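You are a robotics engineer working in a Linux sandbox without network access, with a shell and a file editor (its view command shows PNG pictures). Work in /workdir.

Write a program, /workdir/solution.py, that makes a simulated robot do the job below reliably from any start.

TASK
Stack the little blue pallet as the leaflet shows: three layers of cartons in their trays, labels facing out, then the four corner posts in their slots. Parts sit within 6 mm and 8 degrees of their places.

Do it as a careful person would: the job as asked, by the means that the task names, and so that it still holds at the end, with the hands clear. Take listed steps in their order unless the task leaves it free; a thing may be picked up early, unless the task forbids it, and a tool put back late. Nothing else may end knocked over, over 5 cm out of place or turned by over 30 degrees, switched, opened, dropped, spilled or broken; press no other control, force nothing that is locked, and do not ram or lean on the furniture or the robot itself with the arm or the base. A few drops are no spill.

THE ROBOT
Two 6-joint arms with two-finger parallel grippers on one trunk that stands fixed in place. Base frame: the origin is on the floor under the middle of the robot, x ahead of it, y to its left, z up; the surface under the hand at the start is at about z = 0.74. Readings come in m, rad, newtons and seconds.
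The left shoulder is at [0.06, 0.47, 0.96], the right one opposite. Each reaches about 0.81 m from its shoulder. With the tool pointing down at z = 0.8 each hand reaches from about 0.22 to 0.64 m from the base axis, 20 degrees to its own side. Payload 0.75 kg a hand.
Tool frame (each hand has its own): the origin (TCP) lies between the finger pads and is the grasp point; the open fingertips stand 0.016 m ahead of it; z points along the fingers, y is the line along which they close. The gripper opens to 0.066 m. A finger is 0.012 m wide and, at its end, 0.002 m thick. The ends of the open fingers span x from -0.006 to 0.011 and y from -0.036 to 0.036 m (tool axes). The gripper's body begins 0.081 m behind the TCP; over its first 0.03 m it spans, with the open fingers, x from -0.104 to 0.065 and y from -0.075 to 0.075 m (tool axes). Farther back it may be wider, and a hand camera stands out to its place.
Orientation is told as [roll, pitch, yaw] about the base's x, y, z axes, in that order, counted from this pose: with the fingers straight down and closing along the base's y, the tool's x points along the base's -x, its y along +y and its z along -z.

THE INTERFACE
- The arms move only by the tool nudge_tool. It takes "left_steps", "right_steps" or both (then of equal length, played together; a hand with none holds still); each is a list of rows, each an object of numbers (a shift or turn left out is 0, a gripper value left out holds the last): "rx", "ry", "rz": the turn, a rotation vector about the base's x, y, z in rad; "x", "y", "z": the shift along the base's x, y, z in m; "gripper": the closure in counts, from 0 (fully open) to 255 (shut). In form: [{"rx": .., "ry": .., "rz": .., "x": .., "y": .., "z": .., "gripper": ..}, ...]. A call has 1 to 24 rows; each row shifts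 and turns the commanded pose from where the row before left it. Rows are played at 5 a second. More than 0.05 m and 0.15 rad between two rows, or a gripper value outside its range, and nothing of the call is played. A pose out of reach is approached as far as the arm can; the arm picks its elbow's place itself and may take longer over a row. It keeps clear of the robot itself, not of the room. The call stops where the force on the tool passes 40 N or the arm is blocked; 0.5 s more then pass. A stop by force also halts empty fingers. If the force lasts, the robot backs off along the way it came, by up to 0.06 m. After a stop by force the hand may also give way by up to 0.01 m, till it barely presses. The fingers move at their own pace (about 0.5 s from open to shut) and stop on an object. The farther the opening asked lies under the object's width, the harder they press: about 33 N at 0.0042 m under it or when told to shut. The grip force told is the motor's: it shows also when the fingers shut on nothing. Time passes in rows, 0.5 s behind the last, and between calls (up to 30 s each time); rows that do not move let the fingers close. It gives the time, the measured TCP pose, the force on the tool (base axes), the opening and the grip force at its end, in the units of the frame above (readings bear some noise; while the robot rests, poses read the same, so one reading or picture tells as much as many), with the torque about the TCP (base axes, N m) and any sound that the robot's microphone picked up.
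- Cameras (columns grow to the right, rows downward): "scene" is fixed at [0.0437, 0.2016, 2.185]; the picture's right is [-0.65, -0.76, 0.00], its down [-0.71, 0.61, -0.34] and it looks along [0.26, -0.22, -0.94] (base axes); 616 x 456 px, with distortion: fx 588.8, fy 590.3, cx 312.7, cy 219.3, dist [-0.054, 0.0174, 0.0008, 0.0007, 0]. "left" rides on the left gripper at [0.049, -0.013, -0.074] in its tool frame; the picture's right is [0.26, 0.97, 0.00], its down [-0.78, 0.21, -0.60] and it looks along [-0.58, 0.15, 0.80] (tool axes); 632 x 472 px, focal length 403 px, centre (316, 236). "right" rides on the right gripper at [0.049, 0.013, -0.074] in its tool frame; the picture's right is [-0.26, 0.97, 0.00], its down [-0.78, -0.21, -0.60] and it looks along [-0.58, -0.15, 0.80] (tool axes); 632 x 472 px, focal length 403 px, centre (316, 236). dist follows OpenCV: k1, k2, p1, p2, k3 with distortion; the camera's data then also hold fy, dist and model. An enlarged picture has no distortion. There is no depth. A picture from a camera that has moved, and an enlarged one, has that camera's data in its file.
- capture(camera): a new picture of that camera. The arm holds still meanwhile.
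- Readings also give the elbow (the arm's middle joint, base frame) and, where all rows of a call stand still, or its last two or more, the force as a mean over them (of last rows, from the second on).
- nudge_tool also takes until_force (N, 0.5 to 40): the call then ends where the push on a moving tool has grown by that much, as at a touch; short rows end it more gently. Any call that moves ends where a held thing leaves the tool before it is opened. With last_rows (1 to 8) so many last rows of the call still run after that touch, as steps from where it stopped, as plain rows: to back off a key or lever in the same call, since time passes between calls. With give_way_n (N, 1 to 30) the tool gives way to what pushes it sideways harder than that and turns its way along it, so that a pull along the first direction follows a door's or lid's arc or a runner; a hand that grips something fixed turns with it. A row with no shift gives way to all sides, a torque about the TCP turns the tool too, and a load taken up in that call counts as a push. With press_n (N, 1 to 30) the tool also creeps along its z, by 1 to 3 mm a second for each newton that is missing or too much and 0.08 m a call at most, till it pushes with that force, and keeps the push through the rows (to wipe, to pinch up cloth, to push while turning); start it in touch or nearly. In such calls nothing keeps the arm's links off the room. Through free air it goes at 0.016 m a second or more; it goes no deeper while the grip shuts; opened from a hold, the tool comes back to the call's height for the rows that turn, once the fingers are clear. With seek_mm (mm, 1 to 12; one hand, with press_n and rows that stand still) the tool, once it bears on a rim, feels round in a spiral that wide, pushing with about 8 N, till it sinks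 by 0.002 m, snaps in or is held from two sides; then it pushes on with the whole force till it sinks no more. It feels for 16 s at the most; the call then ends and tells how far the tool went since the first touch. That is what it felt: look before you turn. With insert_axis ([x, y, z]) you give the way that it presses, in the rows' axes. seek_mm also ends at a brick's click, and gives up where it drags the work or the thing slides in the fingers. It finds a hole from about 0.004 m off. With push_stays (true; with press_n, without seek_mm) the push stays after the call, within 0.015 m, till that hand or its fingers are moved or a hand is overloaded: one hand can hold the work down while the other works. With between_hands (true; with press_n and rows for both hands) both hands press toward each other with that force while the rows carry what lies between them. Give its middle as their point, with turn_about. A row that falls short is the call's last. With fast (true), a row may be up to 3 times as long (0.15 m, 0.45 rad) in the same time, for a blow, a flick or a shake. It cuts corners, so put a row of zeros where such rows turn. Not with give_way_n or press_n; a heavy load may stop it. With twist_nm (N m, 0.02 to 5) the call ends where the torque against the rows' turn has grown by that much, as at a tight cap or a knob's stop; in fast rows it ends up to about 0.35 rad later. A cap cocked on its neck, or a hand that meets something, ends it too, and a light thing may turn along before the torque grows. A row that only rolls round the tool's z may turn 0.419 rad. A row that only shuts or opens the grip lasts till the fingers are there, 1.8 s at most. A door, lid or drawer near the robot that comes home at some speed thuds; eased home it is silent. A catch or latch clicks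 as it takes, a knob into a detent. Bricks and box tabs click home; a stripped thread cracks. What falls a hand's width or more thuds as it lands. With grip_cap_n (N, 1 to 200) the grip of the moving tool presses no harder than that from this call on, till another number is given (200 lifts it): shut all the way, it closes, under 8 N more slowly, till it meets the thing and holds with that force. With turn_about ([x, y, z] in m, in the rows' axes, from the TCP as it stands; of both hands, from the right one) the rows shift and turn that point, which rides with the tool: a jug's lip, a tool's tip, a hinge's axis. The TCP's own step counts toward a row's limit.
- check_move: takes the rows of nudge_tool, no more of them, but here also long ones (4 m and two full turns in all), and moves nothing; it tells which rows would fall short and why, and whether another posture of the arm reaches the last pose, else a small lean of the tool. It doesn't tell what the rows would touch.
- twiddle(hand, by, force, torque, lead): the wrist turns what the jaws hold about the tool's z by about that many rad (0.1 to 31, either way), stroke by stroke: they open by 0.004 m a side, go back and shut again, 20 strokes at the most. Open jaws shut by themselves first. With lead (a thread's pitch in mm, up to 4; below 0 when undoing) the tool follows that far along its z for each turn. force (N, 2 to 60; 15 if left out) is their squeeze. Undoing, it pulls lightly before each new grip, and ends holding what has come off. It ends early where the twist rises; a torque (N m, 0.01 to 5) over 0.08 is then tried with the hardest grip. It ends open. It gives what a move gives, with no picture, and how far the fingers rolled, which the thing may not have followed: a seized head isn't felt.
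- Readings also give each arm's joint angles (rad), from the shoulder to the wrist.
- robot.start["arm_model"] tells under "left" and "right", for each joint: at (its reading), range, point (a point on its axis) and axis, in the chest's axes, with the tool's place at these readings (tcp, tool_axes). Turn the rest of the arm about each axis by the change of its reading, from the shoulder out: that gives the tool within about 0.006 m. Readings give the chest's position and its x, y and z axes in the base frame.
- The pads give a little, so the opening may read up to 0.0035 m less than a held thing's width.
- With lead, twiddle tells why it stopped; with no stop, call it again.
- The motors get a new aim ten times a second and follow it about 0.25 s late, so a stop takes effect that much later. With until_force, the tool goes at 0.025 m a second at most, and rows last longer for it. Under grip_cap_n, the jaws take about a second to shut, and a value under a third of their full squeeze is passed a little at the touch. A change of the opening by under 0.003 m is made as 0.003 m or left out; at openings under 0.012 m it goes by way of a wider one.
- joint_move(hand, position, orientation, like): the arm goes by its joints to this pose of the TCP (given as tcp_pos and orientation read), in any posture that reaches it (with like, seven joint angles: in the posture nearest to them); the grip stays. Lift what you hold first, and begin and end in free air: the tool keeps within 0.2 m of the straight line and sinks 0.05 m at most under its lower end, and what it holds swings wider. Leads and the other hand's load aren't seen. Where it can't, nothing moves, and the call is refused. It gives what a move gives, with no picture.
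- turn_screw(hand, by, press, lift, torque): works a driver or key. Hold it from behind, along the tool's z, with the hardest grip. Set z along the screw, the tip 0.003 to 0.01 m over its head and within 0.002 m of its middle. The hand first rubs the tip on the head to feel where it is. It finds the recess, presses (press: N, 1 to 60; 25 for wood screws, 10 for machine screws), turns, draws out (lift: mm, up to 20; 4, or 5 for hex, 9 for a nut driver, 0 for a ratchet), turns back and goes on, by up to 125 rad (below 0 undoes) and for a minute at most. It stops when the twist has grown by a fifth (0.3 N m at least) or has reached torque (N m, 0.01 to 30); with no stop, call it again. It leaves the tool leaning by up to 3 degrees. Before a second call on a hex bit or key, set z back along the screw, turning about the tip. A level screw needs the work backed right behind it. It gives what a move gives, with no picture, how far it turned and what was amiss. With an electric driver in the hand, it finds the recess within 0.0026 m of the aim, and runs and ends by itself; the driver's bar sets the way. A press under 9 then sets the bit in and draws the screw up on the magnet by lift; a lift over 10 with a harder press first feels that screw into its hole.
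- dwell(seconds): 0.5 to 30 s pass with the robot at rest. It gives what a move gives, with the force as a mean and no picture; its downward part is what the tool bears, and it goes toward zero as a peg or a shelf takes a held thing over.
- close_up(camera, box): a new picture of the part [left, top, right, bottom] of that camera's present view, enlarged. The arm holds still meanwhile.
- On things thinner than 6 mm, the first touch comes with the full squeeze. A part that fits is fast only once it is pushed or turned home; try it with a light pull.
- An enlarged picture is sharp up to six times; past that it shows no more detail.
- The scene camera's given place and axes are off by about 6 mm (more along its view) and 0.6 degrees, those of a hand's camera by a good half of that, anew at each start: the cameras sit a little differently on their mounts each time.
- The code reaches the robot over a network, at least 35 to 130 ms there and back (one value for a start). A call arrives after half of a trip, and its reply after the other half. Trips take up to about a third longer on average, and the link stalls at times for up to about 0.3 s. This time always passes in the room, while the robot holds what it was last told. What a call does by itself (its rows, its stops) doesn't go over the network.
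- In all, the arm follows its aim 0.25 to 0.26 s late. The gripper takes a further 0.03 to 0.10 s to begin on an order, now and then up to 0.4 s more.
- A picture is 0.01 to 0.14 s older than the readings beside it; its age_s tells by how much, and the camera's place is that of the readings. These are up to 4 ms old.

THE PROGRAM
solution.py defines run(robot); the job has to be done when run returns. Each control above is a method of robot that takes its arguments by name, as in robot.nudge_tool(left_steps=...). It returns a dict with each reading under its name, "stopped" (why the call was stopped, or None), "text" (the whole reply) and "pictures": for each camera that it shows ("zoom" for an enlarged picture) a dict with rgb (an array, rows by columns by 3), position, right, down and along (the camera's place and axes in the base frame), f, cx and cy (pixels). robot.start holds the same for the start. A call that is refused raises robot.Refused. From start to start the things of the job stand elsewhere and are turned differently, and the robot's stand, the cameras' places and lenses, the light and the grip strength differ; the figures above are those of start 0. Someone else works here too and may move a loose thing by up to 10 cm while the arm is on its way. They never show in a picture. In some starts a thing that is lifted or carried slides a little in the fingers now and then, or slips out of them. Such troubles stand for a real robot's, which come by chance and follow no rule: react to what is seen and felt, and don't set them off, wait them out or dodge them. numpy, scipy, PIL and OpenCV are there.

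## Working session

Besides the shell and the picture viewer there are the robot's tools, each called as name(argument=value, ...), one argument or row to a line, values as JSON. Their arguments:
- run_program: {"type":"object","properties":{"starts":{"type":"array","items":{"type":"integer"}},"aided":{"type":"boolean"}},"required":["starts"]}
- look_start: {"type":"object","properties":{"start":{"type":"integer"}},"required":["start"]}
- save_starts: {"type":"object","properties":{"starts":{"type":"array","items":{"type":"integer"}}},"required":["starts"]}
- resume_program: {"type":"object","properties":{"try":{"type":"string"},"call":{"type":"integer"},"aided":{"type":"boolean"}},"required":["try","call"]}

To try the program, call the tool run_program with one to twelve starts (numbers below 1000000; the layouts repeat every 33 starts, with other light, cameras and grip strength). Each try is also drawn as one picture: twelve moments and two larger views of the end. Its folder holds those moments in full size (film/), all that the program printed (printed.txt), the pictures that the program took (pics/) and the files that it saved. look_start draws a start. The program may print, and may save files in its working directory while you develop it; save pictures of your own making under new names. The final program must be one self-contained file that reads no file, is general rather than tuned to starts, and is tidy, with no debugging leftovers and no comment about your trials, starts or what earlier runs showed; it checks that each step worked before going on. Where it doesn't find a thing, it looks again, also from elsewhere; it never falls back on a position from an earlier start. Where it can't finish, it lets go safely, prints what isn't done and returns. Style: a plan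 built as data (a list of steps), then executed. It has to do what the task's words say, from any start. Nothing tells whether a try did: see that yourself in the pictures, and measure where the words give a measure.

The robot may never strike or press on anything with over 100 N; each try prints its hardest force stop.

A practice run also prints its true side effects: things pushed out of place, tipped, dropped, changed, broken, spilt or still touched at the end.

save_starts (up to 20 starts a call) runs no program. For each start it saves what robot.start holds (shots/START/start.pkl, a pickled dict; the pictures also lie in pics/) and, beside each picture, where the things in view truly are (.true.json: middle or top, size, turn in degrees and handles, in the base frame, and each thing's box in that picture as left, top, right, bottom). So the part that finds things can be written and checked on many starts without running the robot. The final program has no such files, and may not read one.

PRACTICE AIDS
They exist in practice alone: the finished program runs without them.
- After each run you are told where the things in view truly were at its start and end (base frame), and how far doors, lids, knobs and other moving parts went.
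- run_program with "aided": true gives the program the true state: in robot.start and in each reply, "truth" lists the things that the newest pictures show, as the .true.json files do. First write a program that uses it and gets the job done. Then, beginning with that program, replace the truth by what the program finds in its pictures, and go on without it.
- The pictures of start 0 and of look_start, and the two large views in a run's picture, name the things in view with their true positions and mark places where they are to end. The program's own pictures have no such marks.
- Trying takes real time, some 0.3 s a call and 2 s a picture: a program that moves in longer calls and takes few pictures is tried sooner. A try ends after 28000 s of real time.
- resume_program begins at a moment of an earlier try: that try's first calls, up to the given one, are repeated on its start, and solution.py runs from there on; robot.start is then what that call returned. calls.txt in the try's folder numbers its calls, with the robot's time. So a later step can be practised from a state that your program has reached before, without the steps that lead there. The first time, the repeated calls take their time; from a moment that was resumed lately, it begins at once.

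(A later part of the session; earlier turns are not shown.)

```bash
cd /workdir && cat src/05_arm.py && sed -n 1,200p src/06_cell.py
```

```text
# ---------------------------------------------------------------- moving a soft arm

SAG = np.array([[0, -0.2, -0.5, 0, -0.1, 0], [0, -0.11, 0, 0, 0, 0]]) * DEG
FRICTION = np.array([[0.13, 0.35, 0.42, 0.13, 0.12, 0.14], [0, 0.06, 0, 0, 0, 0]]) * DEG
ROW_SHIFT, ROW_TURN, CALL_ROWS = 0.049, 0.148, 24
BRISK, CAREFUL, GENTLE = 0.044, 0.018, 0.007
PARKED = np.array([-0.68, -0.27, 1.81, 0, 1.61, 0])
DRAWN_IN = np.array([0.7, -1.0, 2.4, 0, 1.4, 0])
RISES = np.array([[0, -1, 0, 0, 0.8, 0], [0, -1, 0, 0, 0, 0], [0, -1, 0.8, 0, 0.2, 0]])


class Arm(Node):
    """An arm: its node holds the offsets between the joints' readings and their true angles.

    Its parent is the true place of the shoulder; the camera's mount and what it holds are its children.
    """

    def __init__(self, belief, robot, hand):
        self.robot, self.hand, self.offsets = robot, hand, np.zeros(6)
        shoulder = Node(belief, None, SHOULDERS[hand], doubt(5, 3, 0.35, 0.2))
        super().__init__(belief, shoulder, None, np.full(6, 2.2 * DEG))
        self.mount = Node(belief, self, camera_mount(hand), doubt(4, 4, 0.4, 0.4))
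        self.camera = Node(belief, self.mount, shift(), doubt(0.15, 0.15, 0.03, 0.03))
        self.read(robot.start)
        self.aim, self.adrift = tool_pose(hand, self.reading), True
        self.extra_lag = np.zeros((2, 6))
        self.held, self.mat_tint = None, None

    def joints(self):
        return self.reading + self.offsets

    def frames(self, joints):
        return link_frames(self.hand, joints, self.parent.local)

    def pose(self):
        return self.frames(self.joints())[-1]

    def own_twists(self):
        return np.array([adjoint(frame)[:, 3 + axis] * (HANDS[self.hand] if axis == Z else 1)
                         for frame, (axis, _) in zip(self.frames(self.joints()), JOINTS)]).T

    def correct(self, step):
        self.offsets = self.offsets + step

    def solve(self, tools, reach=REACH):
        """True joint angles for tool poses, and which of the poses can be reached."""
        joints, span = solve_joints(self.hand, SHOULDERS[self.hand] @ inverse(self.parent.local) @ tools)
        return joints, (span < reach) & ((joints > JOINT_LOW) & (joints < JOINT_HIGH)).all(-1)

    def reach(self, tool):
        joints, reached = self.solve(tool, FULL_STRETCH)
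        if not reached:
            raise Setback(f"a pose is out of the {self.hand} arm's reach")
        return joints

    def balls(self, joints, opening, load=None):
        """Centres and radii of balls that cover the arm and a load, given as points in the tool frame."""
        frames = self.frames(joints)
        points = np.vstack([*finger_points(opening)] + ([] if load is None else [load]))
        hand = np.vstack([np.c_[points, np.zeros(len(points))], hand_balls(self.hand)])
        link = grid((0,), (0,), np.linspace(0, 0.3, 7))
        centres = [carry(frames[-1], hand[:, :3]), carry(frames[1], link), carry(frames[2], link)]
        return np.concatenate(centres, -2), np.r_[hand[:, 3], np.full(2 * len(link), 0.042)]

    def load(self):
        return None if self.held is None else carry(self.held.local, OUTLINES[self.held.kind])

    def read(self, reply):
        rotation = Rotation.from_euler("xyz", reply[self.hand + "_orientation"]).as_matrix()
        self.reading = solve_joints(self.hand, compose(rotation, reply[self.hand + "_tcp_pos"]) @ DOWN)[0]
        self.opening = reply[self.hand + "_finger_gap"]

    def lag(self, reading, direction):
        """How far the motors' aim must lead the joints, for directions of travel from -1 to 1."""
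        frames, shoulder = link_frames(self.hand, reading), SHOULDERS[self.hand]
        torque = 8 * apart(frames[2], shoulder) + 12 * apart(frames[3], shoulder)
        terms = np.stack([np.ones_like(torque), torque], -1)
        learned = (self.extra_lag[0] * (1 - direction) + self.extra_lag[1] * (1 + direction)) / 2
        return terms @ SAG + terms @ FRICTION * direction + learned

    def play(self, aims, opening=None):
        rows = []
        for aim in aims:
            move = aim[:3, 3] - self.aim[:3, 3]
            spin = Rotation.from_matrix(aim[:3, :3] @ self.aim[:3, :3].T).as_rotvec()
            parts = int(max(norm(move) / ROW_SHIFT, norm(spin) / ROW_TURN)) + 1
            values = np.round(np.r_[move, spin] / parts, 9).tolist()
            rows += [dict(zip(("x", "y", "z", "rx", "ry", "rz"), values)) for _ in range(parts)]
            self.aim = aim
        if opening is not None:
            rows = rows or [{}]
            rows[0]["gripper"] = 255 if opening == 0 else float(np.clip((66.2 - opening / MM) / 0.26, 0, 255))
        calls = -(-len(rows) // CALL_ROWS)
        for part in np.array_split(np.array(rows), calls):
            reply = self.robot.nudge_tool(**{self.hand + "_steps": list(part)})
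            self.read(reply)
            if reply["stopped"]:
                self.aim, self.adrift = tool_pose(self.hand, self.reading), True
                raise Setback(f"the {self.hand} arm was stopped: {reply['stopped']}")

    def grip(self, opening):
        self.play([], opening)

    def follow(self, waypoints, pace=BRISK, opening=None, free=True):
        """Goes through true joint angles, leading each joint by its lag, and relaxes at the end."""
        if self.adrift:
            self.anchor()
        corners = np.vstack([self.reading, np.reshape(waypoints, (-1, 6)) - self.offsets])
        fine = np.vstack([np.linspace(a, b, 8, endpoint=False) for a, b in zip(corners, corners[1:])] + [corners[-1]])
        tools = tool_pose(self.hand, fine)
        turns = Rotation.from_matrix(tools[1:, :3, :3] @ tools[:-1, :3, :3].transpose(0, 2, 1)).magnitude()
        effort = np.maximum(norm(np.diff(tools[:, :3, 3], axis=0), axis=1), turns * ROW_SHIFT / ROW_TURN) / pace
        progress = np.r_[0, np.cumsum(effort + 1e-9)]
        speeds = [0.6] + [1] * int(np.ceil(progress[-1] - 1.3)) + [0.5, 0.2] if progress[-1] > 0.5 else [1]
        marks = np.cumsum(speeds) / np.sum(speeds) * progress[-1]
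        path = np.array([np.interp(marks, progress, joint) for joint in fine.T]).T
        directions = [np.zeros(6)]
        for move in np.diff(np.vstack([self.reading, path]), axis=0):
            directions.append(np.clip(directions[-1] + move / (0.08 * DEG), -1, 1))
        last = directions[-1]
        path, directions = np.vstack([path, path[-1], path[-1]]), np.array(directions[1:] + [last, 0 * last])
        self.play(tool_pose(self.hand, path + self.lag(path, directions)), opening)
        self.adrift |= free and norm((tools[-1] - tool_pose(self.hand, self.reading))[:3, 3]) > 0.012
        if free and not self.adrift:
            short = np.clip(path[-1] - self.reading, -0.7 * DEG, 0.7 * DEG)
            self.extra_lag = np.clip(self.extra_lag + 0.3 * short * [last < -0.99, last > 0.99], -2 * DEG, 2 * DEG)

    def anchor(self):
        """Makes the commanded pose known again, without moving the arm."""
        reading = self.reading + self.lag(self.reading, 0)
        self.aim = tool_pose(self.hand, reading)
        angles = Rotation.from_matrix((self.aim @ DOWN)[:3, :3]).as_euler("xyz")
        try:
            self.read(self.robot.joint_move(hand=self.hand, position=self.aim[:3, 3].tolist(),
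                                            orientation=angles.tolist(), like=np.insert(reading, 2, 0).tolist()))
            self.adrift = False
        except self.robot.Refused:
            self.aim = tool_pose(self.hand, self.reading)

    def glide(self, tools, pace=CAREFUL, opening=None, free=True):
        """Goes in straight lines through tool poses."""
        corners = [self.pose(), *np.reshape(tools, (-1, 4, 4))]
        for tool in corners[1:]:
            self.reach(tool)
        line = np.concatenate([between(a, b, 3) for a, b in zip(corners, corners[1:])])
        self.follow(self.solve(line)[0], pace, opening, free)

    def rise(self, height):
        """Goes straight up or, at full stretch, up about the shoulder."""
        joints, reached = self.solve(shift(z=height) @ self.pose(), FULL_STRETCH)
        self.follow(joints if reached else self.joints() + RISES[0] * height / 0.5, CAREFUL)

    def miss(self, tool, points):
        return norm(carry(self.pose(), points) - carry(tool, points), axis=1).max()

    def settle(self, tool, tolerance, points=FINGERTIP[None], tries=4):
        """Corrects the pose until points of the tool frame are within a tolerance of their places."""
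        for _ in range(tries):
            if self.miss(tool, points) < tolerance:
                break
            self.glide(tool)
        return self.miss(tool, points)

    def photograph(self, box=None):
        if box is None:
            picture = self.robot.capture(camera=self.hand)["pictures"][self.hand]
        else:
            picture = self.robot.close_up(camera=self.hand, box=box)["pictures"]["zoom"]
        rotation = (camera_pose(picture) @ inverse(camera_mount(self.hand)))[:3, :3]
        self.reading = solve_joints(self.hand, compose(rotation, tool_pose(self.hand, self.reading)[:3, 3]))[0]
        self.loosen(np.full(6, 0.02 * DEG))
        self.camera.attach(self.mount, shift(), doubt(0.15, 0.15, 0.03, 0.03))
        view = View(picture, self.camera)
        for finger in finger_points(self.opening):
            view.hide_hull(carry(self.pose(), finger), 10)
        self.mat_tint = view.mat_tint() if self.mat_tint is None else self.mat_tint
        view.classify(self.mat_tint)
        return view


# ---------------------------------------------------------------- the cell: what is where, and how to get there

ON_TABLE = doubt(2, 0.3, 0.15, 2)
ANYWHERE = doubt(60, 0.3, 0.15, 20)
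DISTURBED = doubt(4, 0.3, 0.3, 4)
LABEL_SURE = 1.0


def post_seat(corner, inset, floor):
    return turn(Z, corner * QUARTER) @ shift(inset * MM, inset * MM, floor * MM)


def around(body, radius=0.14):
    return [(middle - radius, middle + radius) for middle in body.centre()[:2]]


def slanted_sides(arm, pose):
    """Directions from which an arm can see a thing across its corners, the easiest first."""
    toward = (SHOULDERS[arm.hand] - pose)[:3, 3]
    bearing = np.arctan2(toward[Y], toward[X])
    bearing -= wrap(bearing - heading(pose) - QUARTER / 2, QUARTER)
    return [(turn(Z, bearing + quarters * QUARTER) @ turn(Y, slant))[:3, Z]
            for quarters, slant in ((0, 0.6), (1, 0.55), (-1, 0.55), (0, 0.2))]


class Cell:
    """The arms, the cameras and the parts, with the means to look at them and travel among them."""

    def __init__(self, robot):
        self.robot, self.belief = robot, Belief()
        self.arms = {hand: Arm(self.belief, robot, hand) for hand in HANDS}
        self.scene_picture, self.mat_tint = robot.start["pictures"]["scene"], None
        self.overhead = Node(self.belief, None, camera_pose(self.scene_picture), doubt(7, 14, 0.7, 0.7))
        self.bodies = [Body(self.belief, kind, None, shift(), ANYWHERE)
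                       for kind, count in INVENTORY.items() for _ in range(count)]
        for body in self.bodies:
            body.lost = True
        self.pallet, self.leaflet, self.rack = self.bodies[:3]
        self.bodies += [Body(self.belief, "post", self.rack, post_seat(corner, 41, RACK_FLOOR), doubt(1.2, 0.5, 1, 4))
                        for corner in range(4)]

    def present(self, without=()):
        return [body for body in self.bodies if body not in without and not any(b.lost for b in body.column())]

    def missing(self):
        return [body for body in self.bodies if body.lost]

    def load(self):
        """What is on the pallet, from the top down."""
        load = [body for body in self.present([self.pallet]) if self.pallet in body.column()]
        return sorted(load, key=lambda body: -body.pose()[Z, 3])

    def laden(self):
        return any(body.parent is self.pallet for body in self.bodies)

    def top_layer(self):
        """The uppermost tray and its cartons."""
        trays = [body for body in self.load() if body.kind == "tray"][:1]
        return trays + [body for body in self.load() if body.parent in trays]

    def buried(self, body):
        """Whether a body lies under a tray, where it moves only with the pallet."""
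        return body.kind != "post" and body in self.load() and body not in self.top_layer()

    def lose(self, body):
        body.attach(None, flattened(body.pose()), ANYWHERE)
        body.lost = True

    def scene(self, without=()):
        return [(body.shape, body.pose()) for body in self.present(without)]

    def obstacles(self, without=(), extra=()):
        """What the arms must keep clear of. What is lost from sight may still be where it last was."""
        bodies = [body for body in self.bodies if body not in without and not body.in_hand()]
        return Obstacles([(body.shape, body.pose()) for body in bodies] + list(extra))

    # Seeing

    def match(self, view, body, guess=None, max_reach=60):
        spread = self.belief.spread(view.camera, body) + np.diag(doubt(0.2, 0.2, 0.15, 0.15) ** 2)
        return view.match(body.shape, body.pose(), spread, self.scene([body]), guess, max_reach)

    def accept(self, view, body, match):
        seen = inverse(view.camera.pose()) @ match.pose
        if match.surprise > 30:
            body.loosen(np.abs(twist_of(inverse(body.pose()) @ match.pose)) * [1, 1, 0.3, 0.3, 0.3, 1])
        temper = inverse(np.eye(6) + match.information @ np.diag(doubt(0.12, 0.15, 0.12, 0.08) ** 2))
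        self.belief.update(view.camera, body, seen, temper @ match.information, temper @ match.pull)
        body.lost, body.misses = False, 0

    def vacancy(self, view, body, pose):
        return view.vacancy(body.shape, pose, self.scene([body]))

    def measure(self, view, body, guess=None, max_reach=60, least_share=0.55, least_length=0.04):
        """Corrects the estimate by one body; False if it is plainly not there, None if that can't be told."""
        match = self.match(view, body, guess, max_reach)
        if match is None or match.surprise > 12 and self.buried(body):
            return None
        if self.vacancy(view, body, match.pose) > 0.15:
            return False
        if match.share > least_share and match.length > least_length and (match.support > 0.2 or body.in_hand()):
            self.accept(view, body, match)
            return True
        return False if match.length > 0.1 and match.share < 0.45 else None

    def guesses(self, view, kind, area, ignored=(), least=0.68):
        """Rough poses of things of a kind on the table that no known body accounts for."""
        scene = self.scene(ignored)
        others, top = Obstacles(scene, furniture=False), SHAPES[kind].probes[0][2]
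        return [guess for guess in view.detect(kind, area, least)
                if others.clearance(carry(guess, grid((0,), (0,), (0.003,)))) > 0.012
                and view.in_sight(np.vstack([carry(guess @ turn(Z, yaw), top) for yaw in (0, np.pi)]), scene).mean() > 0.3]

    def reconsider(self, view, body, **demands):
        """Tries whether a body has been pushed a little. The estimate changes only if the picture bears it out."""
        covariance = self.belief.covariance.copy()
        for depth, part in enumerate(body.column()):
            if part is body or not self.buried(part):
                part.loosen(DISTURBED * 0.6 ** depth)
        if self.measure(view, body, max_reach=90, **demands):
            return True
        self.belief.covariance = covariance
        return False

    def confirm(self, view, body):
        """Measures a body that matters now, allowing for a poorly known camera or a small push."""
        if self.measure(view, body, max_reach=90):
            return True
        if body.parent is None and body.shape.probes:
            guesses = self.guesses(view, body.kind, around(body, 0.07), [body], 0.5)
            if guesses and self.measure(view, body, body.nearest_twin(guesses[0])):
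                return True
        return self.reconsider(view, body)

    def review(self, view):
        """Measures what shows of the pallet and its load, allowing for a push; returns the parts found."""
        found = []
        for body in filter(view.frames, [self.pallet, *self.load()]):
            outcome = self.measure(view, body, max_reach=50)
            if outcome is False:
                outcome = self.reconsider(view, body, least_share=0.72, least_length=0.3 if self.buried(body) else 0.1)
            found += [body] * bool(outcome)
        return found

    def study(self, view, done=()):
        """Measures everything else that the picture shows, and reads the labels in it."""
        eye, measured = view.camera.pose()[:3, 3], list(done)
        for body in sorted(self.present(done), key=lambda b: (b is not self.pallet, norm(b.centre() - eye))):
            if view.frames(body) and not body.in_hand():
                outcome = self.measure(view, body, max_reach=16)
                measured += [body] * bool(outcome)
                if outcome is False and body.parent is None:
                    body.misses += body.kind in ("tray", *CARTONS)
                    if body.misses > 1 or self.vacancy(view, body, body.pose()) > 0.25:
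                        self.lose(body)
        for body in measured:
            if body.kind in CARTONS:
                body.label += view.label_evidence(body.pose(), self.scene())
        self.discover(view)

    def discover(self, view):
        """Looks for whatever is lost."""
        for kind in INVENTORY:
            lost = [body for body in self.missing() if body.kind == kind]
            least = 0.5 if kind == "pallet" and self.laden() else 0.68
            for guess in self.guesses(view, kind, MAT, least=least) if lost else []:
                body = min(lost, key=lambda b: apart(b.pose(), guess), default=None)
                if body is not None and self.adopt(view, body, guess):
                    lost.remove(body)

    def adopt(self, view, body, guess):
        """Tries a rough pose for a lost body and keeps it if the edges agree."""
        last, best = body.pose(), None
        quarters = (0, 1) if body is self.pallet and not self.laden() else (0,)
        guesses = [body.nearest_twin(guess) @ turn(Z, k * QUARTER) for k in quarters]
        body.lost = False
        for guess in guesses:
            body.attach(None, guess, ANYWHERE)
            match = self.match(view, body, guess, 90)
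            if match and match.support > 0.2 and match.length > 0.04 and match.share > (best.share if best else 0.62):
                best = match
        body.attach(None, last if best is None else flattened(best.pose), ANYWHERE)
        if best is None:
            body.lost = True
        else:
            self.accept(view, body, best)
            body.label = view.label_evidence(body.pose(), self.scene()) if body.kind in CARTONS else 0.0
        return not body.lost

    def overhead_view(self, area):
        whole = View(self.scene_picture, self.overhead)
        pixels = whole.project(grid(*area, (TABLE, TABLE + 0.1)))[0]
        box = np.r_[np.clip(pixels.min(0), 0, whole.size - 40), np.clip(pixels.max(0), 40, whole.size)]
        view = View(self.robot.close_up(camera="scene", box=box.astype(int).tolist())["pictures"]["zoom"], self.overhead)
        for arm in self.arms.values():
            centres, radii = arm.balls(arm.joints(), arm.opening)
            view.hide_balls(centres, radii + 0.018)
        self.mat_tint = view.mat_tint() if self.mat_tint is None else self.mat_tint
```

```bash
cd /workdir && sed -n 200,370p src/06_cell.py && cat src/07_planner.py
```

```text
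        self.mat_tint = view.mat_tint() if self.mat_tint is None else self.mat_tint
        view.classify(self.mat_tint)
        return view

    def look(self, arm, body=None):
        """Takes a picture with a hand's camera; tells whether a body is where it was thought to be."""
        view = arm.photograph()
        found = body is not None and self.confirm(view, body)
        self.study(view, [body] * found)
        return found

    # Travelling

    def clearance(self, arm, joints, obstacles):
        return obstacles.clearance(*arm.balls(joints, arm.opening, arm.load()))

    def route(self, arm, goal):
        """The lowest way, straight in the joints but for a rise at either end, that keeps clear of everything."""
        obstacles, start = self.obstacles(), arm.joints()
        wanted = min(0.025, 0.8 * self.clearance(arm, np.array([start, goal]), obstacles).min())
        ends = []
        for end in (start, goal):
            ends.append([(0, end, 1.0)])
            for lift, (k, rise) in itertools.product((0.1, 0.2, 0.35, 0.55), enumerate(RISES)):
                via = np.clip(end + lift * rise, JOINT_LOW, JOINT_HIGH)
                room = self.clearance(arm, np.linspace(end, via, 7), obstacles).min()
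                ends[-1] += [(lift + 0.15 * k, via, room - wanted)] * int(room > wanted)
        best = -np.inf, None
        for first, last in sorted(itertools.product(*ends), key=lambda pair: pair[0][0] + pair[1][0])[:120]:
            room = self.clearance(arm, np.linspace(first[1], last[1], 30), obstacles)
            margin = min(room.min() - wanted, room[4:-4].min() - min(0.025, 2 * wanted))
            best = max(best, (margin, [first[1], last[1], goal]), key=lambda pair: pair[0])
            if margin >= 0:
                break
        if best[0] + wanted < min(0.002, wanted - 0.002):
            raise Setback(f"the {arm.hand} arm finds no clear way")
        return best[1]

    def disengage(self, arm):
        """Edges away from whatever the hand or its load is close to."""
        obstacles = self.obstacles()
        if self.clearance(arm, arm.joints(), obstacles) < 0.007:
            steps = grid((0, -1, 1), (0, -1, 1), (1, 0))
            steps = 0.035 * steps[steps.any(1)] / norm(steps[steps.any(1)], axis=1, keepdims=True)
            lines = shift(*steps.T[..., None] * np.linspace(0.1, 1, 7)) @ arm.pose()
            joints, reached = arm.solve(lines, FULL_STRETCH)
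            room = np.minimum(self.clearance(arm, joints, obstacles), 0.012)
            merit = np.where(reached.all(1), room.mean(1) + 2 * room.min(1) + 0.05 * steps[:, Z], -np.inf)
            if reached.all(1).any():
                arm.follow(joints[merit.argmax()], CAREFUL)

    def travel(self, arm, goal, opening=None):
        for other in self.arms.values():
            if other is not arm:
                self.park(other)
        for _ in range(2):
            self.disengage(arm)
            arm.follow(self.route(arm, goal), BRISK, opening)
            if not arm.adrift:
                break

    def park(self, arm, posture=PARKED):
        if np.abs(arm.joints() - posture).max() > 0.15:
            self.disengage(arm)
            arm.follow(self.route(arm, posture))

    def viewpoint(self, arm, point, distance, sides, subject):
        """Joint angles from which a point shows between the fingers, if possible from one of some directions."""
        sight = np.array([-0.4, -0.11 * HANDS[arm.hand], 0.91])
        tools = np.array([fingers_at((0, 0, 0), *angles) for angles in
                          grid(np.arange(0, 360, 20), (-40, -20, 0, 20, 40), (-25, 0, 25)) * DEG])
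        lines = tools[:, :3, :3] @ sight
        tools[:, :3, 3] = point - distance * lines - tools[:, :3, :3] @ arm.mount.local[:3, 3]
        joints, reached = arm.solve(tools)
        astray = np.arccos(np.clip((-lines @ np.transpose([(0, 0, 1)] if sides is None else sides)).max(1), -1, 1))
        cost = astray + 0.2 * np.abs(joints - arm.joints()).max(1) + 0.3 * np.arccos(np.clip(-tools[:, 2, 2], -1, 1))
        obstacles = self.obstacles()
        scene = self.scene([arm.held, *(body for body in self.bodies if subject in body.column())])
        for k in [k for k in np.argsort(cost) if reached[k]]:
            free = cast(point - distance * lines[k], lines[k][None], scene)[0][0] > distance - 0.045
            if free and self.clearance(arm, joints[k], obstacles) > 0.035:
                return joints[k]
        return None

    def face(self, arm, point, distance, sides=None, subject=None):
        """Brings a hand's camera to look at a point, which may lie within a subject; tells whether there was a way."""
        for stretch in (1, 1.3, 1.7, 2.2):
            joints = self.viewpoint(arm, point, distance * stretch, sides, subject)
            if joints is not None:
                self.travel(arm, joints, None if arm.held else WIDE_OPEN)
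                return True
        return False

    def inspect(self, arm, body, distance=0.24, sides=None):
        return self.face(arm, body.centre(), distance, sides, body.column()[-1]) and self.look(arm, body)

    def nearer_arm(self, body):
        return self.arms["left" if body.centre()[Y] > 0 else "right"]

    # Taking stock

    def glance(self):
        self.study(self.overhead_view(((0.22, 1.0), (-0.66, 0.66))))

    def survey_from_above(self):
        for posture in (PARKED, DRAWN_IN):
            for arm in self.arms.values():
                self.park(arm, posture)
            self.glance()
            for middle in (0, -0.38, 0.38):
                self.study(self.overhead_view(((0.24, 0.84), (middle - 0.3, middle + 0.3))))
            if not self.missing():
                break

    def sweep(self):
        """Looks over the whole mat with the hands' cameras for as long as something is lost."""
        for distance, y, x in grid((0.4, 0.28), (-0.08, -0.3, -0.52, 0.1, 0.3, 0.5), (0.38, 0.62)):
            arm = self.arms["left" if y > 0 else "right"]
            if self.missing() and self.face(arm, np.array([x, y, TABLE]), distance):
                self.look(arm)

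    def search(self):
        """Looks for what is lost: near its last place, then from above, then all over."""
        for body in self.missing():
            arm = self.nearer_arm(body)
            if body.lost and self.face(arm, np.r_[body.centre()[:2], TABLE + 0.02], 0.33):
                self.look(arm)
        if self.missing():
            self.survey_from_above()
            self.sweep()
        for body in self.bodies:
            body.searched = body.lost

    def calibrate(self, arm):
        """Learns an arm's errors from several views of the pallet and of the larger things on its side."""
        marks = [body for body in self.present() if body.kind in ("pallet", "tray", "rack")
                 and (body is self.pallet or self.nearer_arm(body) is arm)]
        marks.sort(key=lambda body: body is self.rack)
        if not any(self.inspect(arm, body, 0.38) for body in marks):
            return False
        for k, body in enumerate(marks + marks[:1]):
            bearing = (2.2 * k + 1.6) * HANDS[arm.hand]
            self.inspect(arm, body, 0.28, [(0.5 * np.cos(bearing), 0.5 * np.sin(bearing), 0.87)])
        return True

    def survey_stack(self, arm):
        """Looks at the stack aslant until the pallet and the top layer have been seen; what never shows is lost."""
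        wanted, seen, views = [self.pallet, *self.top_layer()], [], 0
        middle = np.mean([body.centre() for body in wanted], 0) * 0.7 + self.pallet.centre() * 0.3
        for side in slanted_sides(arm, self.pallet.pose()):
            if set(wanted) - set(seen) and self.face(arm, middle, middle[Z] - TABLE + 0.23, [side], self.pallet):
                view = arm.photograph()
                found = self.review(view)
                self.study(view, found)
                seen, views = seen + found, views + 1
        gone = set(wanted) - {part for body in seen for part in body.column()} if views > 1 else ()
        for body in [body for body in gone if body.parent not in gone]:
            self.lose(body)

    def read_label(self, carton):
        for distance, up in ((0.22, 0.7), (0.3, 0.8), (0.2, 0.55)):
            if abs(carton.label) >= LABEL_SURE or carton.lost:
                break
            across = np.sqrt(1 - up ** 2) * carton.pose()[:3, Y]
            self.inspect(self.nearer_arm(carton), carton, distance, [across + [0, 0, up], -across + [0, 0, up]])
        return abs(carton.label) >= LABEL_SURE


# ---------------------------------------------------------------- choosing hand, grasp and place

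Grasp = namedtuple("Grasp", "tool square opening cost rough")
Handling = namedtuple("Handling", "grasps width hover")
Move = namedtuple("Move", "cost arm body grasp target")
Stroke = namedtuple("Stroke", "cost arm body tools opening")
STAND_OFF = shift(z=-0.055)
DRAG_PRESS, TIPPING_LEVER = 12 * MM, 28 * MM


def finger_room(kind, tool, opening):
    """How far each open finger stays from a part while the hand comes in to a pose in the part's frame."""
    fingers = finger_points(opening, np.arange(15.5, -60, -2.5), 4)
    way = carry((tool @ shift(z=-np.linspace(0, 0.03, 4)))[:, None], fingers)
    return Obstacles([(SHAPES[kind], shift())], furniture=False).clearance(way).min(0)


def carton_grasps():
    """Across the width. Rough ones are not square to the faces and only serve to fetch a far carton."""
    grasps = []
    for yaw, along, tilt in grid((0, 180), (0, -8, 8, -16, 16, -25, 25), (0, -12, 12, -24, 24, -36, 36, -50, 50)):
        point, cost = np.array([along, 0, 19 + abs(tilt) / 25]) * MM, abs(along) / 25 + (tilt / 24) ** 2
        square = fingers_at(point, yaw * DEG, tilt * DEG)
        grasps.append(Grasp(square, square, 57 * MM, cost, False))
        if tilt in (0, 24, 36, 50) and abs(along) in (0, 25):
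            for twist, skew in grid((0, -14, 14, -26, 26), (0, -12, 12, -22, 22))[1:]:
                tool = fingers_at(point, (yaw + twist) * DEG, tilt * DEG, skew * DEG)
                tool = tool @ shift(y=-np.subtract(*finger_room("brown", tool, WIDE_OPEN)) / 2)
                room = finger_room("brown", tool, WIDE_OPEN).min()
                awkward = 4 + (twist / 14) ** 2 + (skew / 10) ** 2 + 15 * MM / max(room, MM)
                grasps += [Grasp(tool, square, WIDE_OPEN, cost + awkward, True)] * int(room > 2.5 * MM)
    return grasps


def tray_grasps():
    grasps = []
    for side, yaw, along, tilt in grid(range(4), (0, 180), (0, -25, 25, -48, 48), (0, -12, 12, -24, 24, -36, 36, -48, 48)):
        point = np.array([along, 69.25, 5.5 + abs(tilt) / 18]) * MM
        tool = turn(Z, side * QUARTER) @ fingers_at(point, yaw * DEG, tilt * DEG)
        grasps.append(Grasp(tool, tool, 20 * MM, abs(along) / 30 + (tilt / 24) ** 2, False))
    return [grasp for grasp in grasps if finger_room("tray", grasp.tool, grasp.opening).min() > 1 * MM]


def post_grasps():
    """By the top of either leg. With the rough ones the camera cannot see the foot."""
    grasps, other_leg, other_finger = [], np.eye(4)[[1, 0, 2, 3]], np.diag([1, -1, 1, 1])
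    for blind, tilt in grid((0, 1), (-44, -34, -24, -12, 0, 6, 12, 18, 24, 32, 40, 48)):
        backward = max(-tilt, 0)
        point = np.array([-13.5 - 2.5 * blind - backward / 4.5, -1.5, POST_LENGTH - 12 + backward / 15]) * MM
        first = fingers_at(point, 0, tilt * DEG) if blind else fingers_at(point, np.pi, -tilt * DEG)
        for tool in (first, other_leg @ first @ other_finger):
            grasps.append(Grasp(tool, tool, 15 * MM, min(((tilt - 11) / 10) ** 2, 3 + abs(tilt) / 8),
                                bool(blind or not 0 <= tilt <= 24)))
    return [grasp for grasp in grasps if finger_room("post", grasp.tool, grasp.opening).min() > 0]


HANDLING = {"tray": Handling(tray_grasps(), 2.5 * MM, 40 * MM), "post": Handling(post_grasps(), 3 * MM, 33 * MM),
            **dict.fromkeys(CARTONS, Handling(carton_grasps(), 44 * MM, 52 * MM))}


def present_grasp(body):
    tool = inverse(body.local)
    return HANDLING[body.kind].grasps[0]._replace(tool=tool, square=tool)


class Planner:
    """Finds moves: a hand and a grasp that suit both where a part is and where it is to go."""

    def __init__(self, cell):
        self.cell, self.builder = cell, cell.arms["right"]
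        self.way, self.failures = [], []

    def costs(self, arm, body, pose, grasps, extra=(), slack=0.0):
        """How awkward each grasp is with the body at a pose: infinite if out of reach or obstructed."""
        tools = pose @ np.array([grasp.tool for grasp in grasps])
        lifted = shift(z=HANDLING[body.kind].hover * np.array([[0], [0.3], [1]])) @ tools
        joints, reached = arm.solve(np.concatenate([lifted, [tools @ STAND_OFF]]), REACH + slack)
        costs = np.full(len(grasps), np.inf)
        obstacles = self.cell.obstacles([body], extra)
        for opening in {grasp.opening for grasp in grasps}:
            chosen = np.nonzero(reached.all(0) & [grasp.opening == opening for grasp in grasps])[0]
            if len(chosen):
                centres, radii = arm.balls(joints[:, chosen], opening)
                room = obstacles.clearance(centres, radii + 0.006 * (radii > 0), 0.02).min(0)
                stretch = np.clip(1 - joints[:, chosen, 2].min(0) / 0.8, 0, 1)
                awkward = 2 * np.exp(-np.maximum(room, 0) / 0.004) + 2 * stretch
                costs[chosen] = np.where(room > 1.5 * MM - slack / 2, awkward, np.inf)
        for failure in self.failures:
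            costs += 1.5 * (norm((tools - failure)[:, :3] * [0.05, 0.05, 0.05, 1], axis=(1, 2)) < 0.014)
        return costs

    @contextlib.contextmanager
    def trying(self, move):
        """If a move meets a setback, others are preferred to it from then on."""
        tools = [move.body.pose() @ move.grasp.tool, move.target @ move.grasp.square]
        try:
            yield
        except Setback:
            self.failures += tools
            raise

    def allows(self, arm, body, pose, grasp):
        """Whether a grasp that was chosen before is still just about possible."""
        return np.isfinite(self.costs(arm, body, pose, [grasp], slack=0.005)[0])

    def pick_ups(self, arm, body, rough):
        """The grasps by which an arm can take a body where it is, with their costs, best first."""
        grasps = [grasp for grasp in HANDLING[body.kind].grasps if rough or not grasp.rough]
        costs = self.costs(arm, body, body.pose(), grasps) + [grasp.cost for grasp in grasps]
        return [(costs[k], grasps[k]) for k in np.argsort(costs) if np.isfinite(costs[k])]

    def direct(self, body, targets):
        """The building arm's best move straight to one of some equivalent poses, or None."""
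        pick_ups, moves = self.pick_ups(self.builder, body, False), []
        for target in targets if pick_ups else []:
            costs = self.costs(self.builder, body, target, [grasp for _, grasp in pick_ups])
            costs += [cost for cost, _ in pick_ups]
            moves.append(Move(costs.min(), self.builder, body, pick_ups[costs.argmin()][1], target))
        return cheapest(moves)

    def reserved(self):
        """What the pallet will sweep on its way to the working place, and the stack that will stand there."""
        return [(SHAPES["pallet"], pose) for pose in self.way] + [(TOWER, (self.way or [self.cell.pallet.pose()])[-1])]

    def free_spots(self, body, keep_clear):
        """Poses on the table with room round them, those that the building arm reaches well coming first."""
        yaws = np.arange(0, 360, 30) * DEG
        spots = upright(*grid(np.arange(0.305, 0.68, 0.025), np.arange(-0.58, 0.56, 0.025), yaws).T)
        outline = OUTLINES[body.kind]
        points = carry(spots, outline[outline[:, Z] == 0] + [0, 0, 0.01])
        taken = Obstacles(self.cell.scene([body]) + self.reserved() + list(keep_clear), furniture=False)
        wanted = 0.1 if body.kind == "post" else 0.04
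        room = taken.clearance(points, limit=wanted)
        beyond = np.abs(apart(spots, SHOULDERS[self.builder.hand]) - 0.43) - 0.12
        cost = 25 * np.maximum(beyond, 0) + 2 * apart(spots, body.pose()) + 40 * (wanted - room)
        usable = (room > 0.018) & (points[..., X].min(1) > MAT[X][0] + 0.008) & (apart(spots, body.pose()) > 0.02)
        return spots[usable], cost[usable]

    def stop_over(self, body, targets=(), holder=None, keep_clear=()):
        """The best move to a free spot from which the body can be taken on, or None."""
        spots, costs = self.free_spots(body, keep_clear)
        arms = self.cell.arms.values() if holder is None else [holder]
        plain = [grasp for grasp in HANDLING[body.kind].grasps if grasp.cost < 1.4 and not grasp.rough]
        moves = []
        for arm in arms:
            if holder is None:
                pick_ups = self.pick_ups(arm, body, True)[:6]
            else:
                pick_ups = [(0, present_grasp(body))]
            if not pick_ups:
                continue
            pick_ups = [(cost, grasp._replace(tool=grasp.square), grasp) for cost, grasp in pick_ups]
            tools = spots[:, None] @ np.array([square.tool for _, square, _ in pick_ups])
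            reached = arm.solve(shift(z=HANDLING[body.kind].hover) @ tools, REACH - 0.004)[1].any(1)
            found = 0
            for k in [k for k in np.argsort(costs) if reached[k]][:150]:
                there = self.costs(arm, body, spots[k], [square for _, square, _ in pick_ups])
                there += [cost for cost, _, _ in pick_ups]
                if np.isfinite(there.min()):
                    onward = self.onward_cost(body, spots[k], plain, targets)
                    moves.append(Move(there.min() + costs[k] + onward, arm, body, pick_ups[there.argmin()][2], spots[k]))
                    found += 1 if onward < 10 else 0.15
                if found >= 6:
                    break
        return cheapest(moves)

    def onward_cost(self, body, spot, grasps, targets):
        """How hard it will be to take a body on from a spot, even beside the finished stack."""
        tower = self.reserved()[-1:]
        costs = self.costs(self.builder, body, spot, grasps, tower) + [grasp.cost for grasp in grasps]
        if len(targets) and np.isfinite(costs.min()):
            costs = costs + np.min([self.costs(self.builder, body, target, grasps) for target in targets], 0)
        if np.isfinite(costs.min()):
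            return min(costs.min(), 9)
        return 10 + min(self.costs(self.cell.arms["left"], body, spot, grasps, tower).min(), 10)

    def make_room(self, body):
        """The best move that takes a loose neighbour out of the hand's way to a body, or None."""
        toward = (SHOULDERS[self.cell.nearer_arm(body).hand] - body.pose())[:2, 3]
        lane = [shift(*distance * toward / norm(toward)) @ flattened(body.pose()) for distance in (0.08, 0, 0.16)]
        near = [other for other in self.cell.present([body, *self.cell.load()])
                if other.kind in HANDLING and apart(other.pose(), lane[0]) < 0.17]
        near.sort(key=lambda other: apart(other.pose(), lane[0]) - 0.5 * other.centre()[Z])
        return first(self.stop_over(other, keep_clear=[(TOWER, pose) for pose in lane]) for other in near)

    def footprint_gaps(self, shape, way, bodies):
        """Seen from above, how near a shape comes to each of some bodies on a way."""
        swept = Obstacles([(shape, pose) for pose in way], furniture=False)
        outlines = (carry(body.pose(), OUTLINES[body.kind]) * [1, 1, 0] + [0, 0, TABLE + 0.01] for body in bodies)
        return np.array([swept.clearance(points, limit=0.1) for points in outlines])

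    def blockers(self, way):
        """The loose things that the pallet would come near on a way, or None if a fixture is among them."""
        bodies = [body for body in self.cell.present([self.cell.pallet]) if body.parent is None]
        passing, final = (self.footprint_gaps(SHAPES["pallet"], poses, bodies) for poses in (way, way[-1:]))
        fixed = np.array([body.kind in ("rack", "leaflet") for body in bodies])
        near = np.where(fixed, (passing < 0.012) | (final < 0.06), (passing < 0.008) | (final < 0.018))
        return None if (near & fixed).any() else list(itertools.compress(bodies, near))

    def choose_way(self):
        """Picks a working place well within the building arm's reach, and the way there."""
        start, shoulder, options = self.cell.pallet.pose(), SHOULDERS[self.builder.hand], []
        x0, y0, yaw = start[X, 3], start[Y, 3], heading(start)
        for x, y in grid(np.arange(0.355, 0.54, 0.015), np.arange(-0.3, 0, 0.015)):
            goal = upright(x, y, yaw)
            radius, front = apart(goal, shoulder), carry(goal, OUTLINES["pallet"])[:, X].min()
            if not 0.43 < radius < 0.54 or front < MAT[X][0] + 0.005:
                continue
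            cramped = max(0.0, 0.09 - self.footprint_gaps(SHAPES["pallet"], [goal], [self.cell.rack])[0])
            for via in (goal, upright(x, y0, yaw), upright(x0, y, yaw)):
                way = [*between(start, via, 4), *between(via, goal, 4)]
                near = self.blockers(way)
                if near is not None:
                    cost = len(near) + sum(body.kind == "tray" for body in near) + 0.5 * (via is not goal)
                    cost += 6 * (apart(start, via) + apart(via, goal)) + 150 * cramped
                    options.append((cost + 30 * max(0, radius - 0.475) + 150 * max(0, radius - 0.5), way))
        if not options:
            raise GiveUp("there is no room for the pallet within reach")
        self.way = min(options, key=lambda option: option[0])[1]

    def stroke(self, body, goal):
        """The best way to draw a body to a goal with the finger pads pressed on its top, or None."""
        start, obstacles = body.pose(), self.cell.obstacles([body])
        travel = (goal - start)[:3, 3]
        ahead = travel / norm(travel)
        if body is self.cell.pallet:
            spots, opening = np.outer((0.03, 0.01, 0.045, 0.06), ahead), 0.05
        else:
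            spots, way = grid((0, -15, 15, -28, 28), (0, -8, 8, -14, 14)) * MM, ahead @ start[:3, :2]
            steady = (body.shape.high[0, :2] - spots * np.sign(way) > TIPPING_LEVER * np.abs(way)).all(1)
            spots, opening = spots[steady] @ start[:3, :2].T, 0.0
        top = start[:3, 3] + [0, 0, body.shape.high[:, Z].max()]
        along = shift(*np.outer(travel + 0.008 * ahead, np.linspace(0, 1, 5)))
        angles = grid(np.arange(0, 36, 5), (0, -10, 10, -20, 20, -30, 30, -45, 45)) * DEG
        costs = (20 * norm(spots - spots[0], axis=1)[:, None] + np.abs(angles).sum(1)).ravel()
        strokes = []
        for arm in self.cell.arms.values():
            outward = top - SHOULDERS[arm.hand][:3, 3]
            hands = [fingers_at(top + [0, 0, 0.005 * np.sin(tilt)], np.arctan2(outward[Y], outward[X]) + turned, tilt)
                     for tilt, turned in angles]
            tools = along @ (shift(*spots.T)[:, None] @ np.array(hands)).reshape(-1, 1, 4, 4)
            joints, reached = arm.solve(np.concatenate([tools, raised(tools[:, :1], 0.04)], 1))
            usable = reached.all(1) & arm.solve(raised(tools, -DRAG_PRESS))[1].all(1)
            total = costs + 3 * np.clip(1 - joints[..., 2].min(1) / 0.8, 0, 1) + (arm is not self.builder)
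            for k in [k for k in np.argsort(total) if usable[k]][:120]:
                if obstacles.clearance(*arm.balls(joints[k], opening)).min() > 0.009:
                    strokes.append(Stroke(total[k], arm, body, tools[k], opening))
                    break
        return cheapest(strokes)

    def draw_in(self, carton):
        """The best stroke that brings a far carton to where it can be taken, or at least nearer, or None."""
        start, others = carton.pose(), [body for body in self.cell.present([carton]) if body.parent is None]
        room = np.minimum(0.006, 0.8 * self.footprint_gaps(carton.shape, [start], others))
        plain = [grasp for grasp in HANDLING[carton.kind].grasps if not grasp.rough]
        options = []
        for length, bearing in grid((0.04, 0.07, 0.1, 0.14), np.arange(0, 360, 20) * DEG):
            goal = shift(length * np.cos(bearing), length * np.sin(bearing)) @ start
            far, was = (min(apart(pose, shoulder) for shoulder in SHOULDERS.values()) for pose in (goal, start))
            if far < was + 0.01 and (self.footprint_gaps(carton.shape, between(start, goal, 5), others) > room).all():
                taking = min((self.costs(arm, carton, goal, plain, slack=-0.008) + [grasp.cost for grasp in plain]).min()
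                             for arm in self.cell.arms.values())
                if np.isfinite(taking) or far < was - 0.02:
                    options.append((min(taking, 15) + 40 * (far - was) + 20 * length, goal))
        return first(self.stroke(carton, goal) for _, goal in sorted(options, key=lambda option: option[0]))


def cheapest(moves):
    return min((move for move in moves if move is not None and np.isfinite(move.cost)),
               key=lambda move: move.cost, default=None)


def first(options):
    return next((option for option in options if option is not None), None)


def first_move(moves):
    move = first(moves)
    if move is None:
        raise Setback("no hand can take the part")
    return move
```

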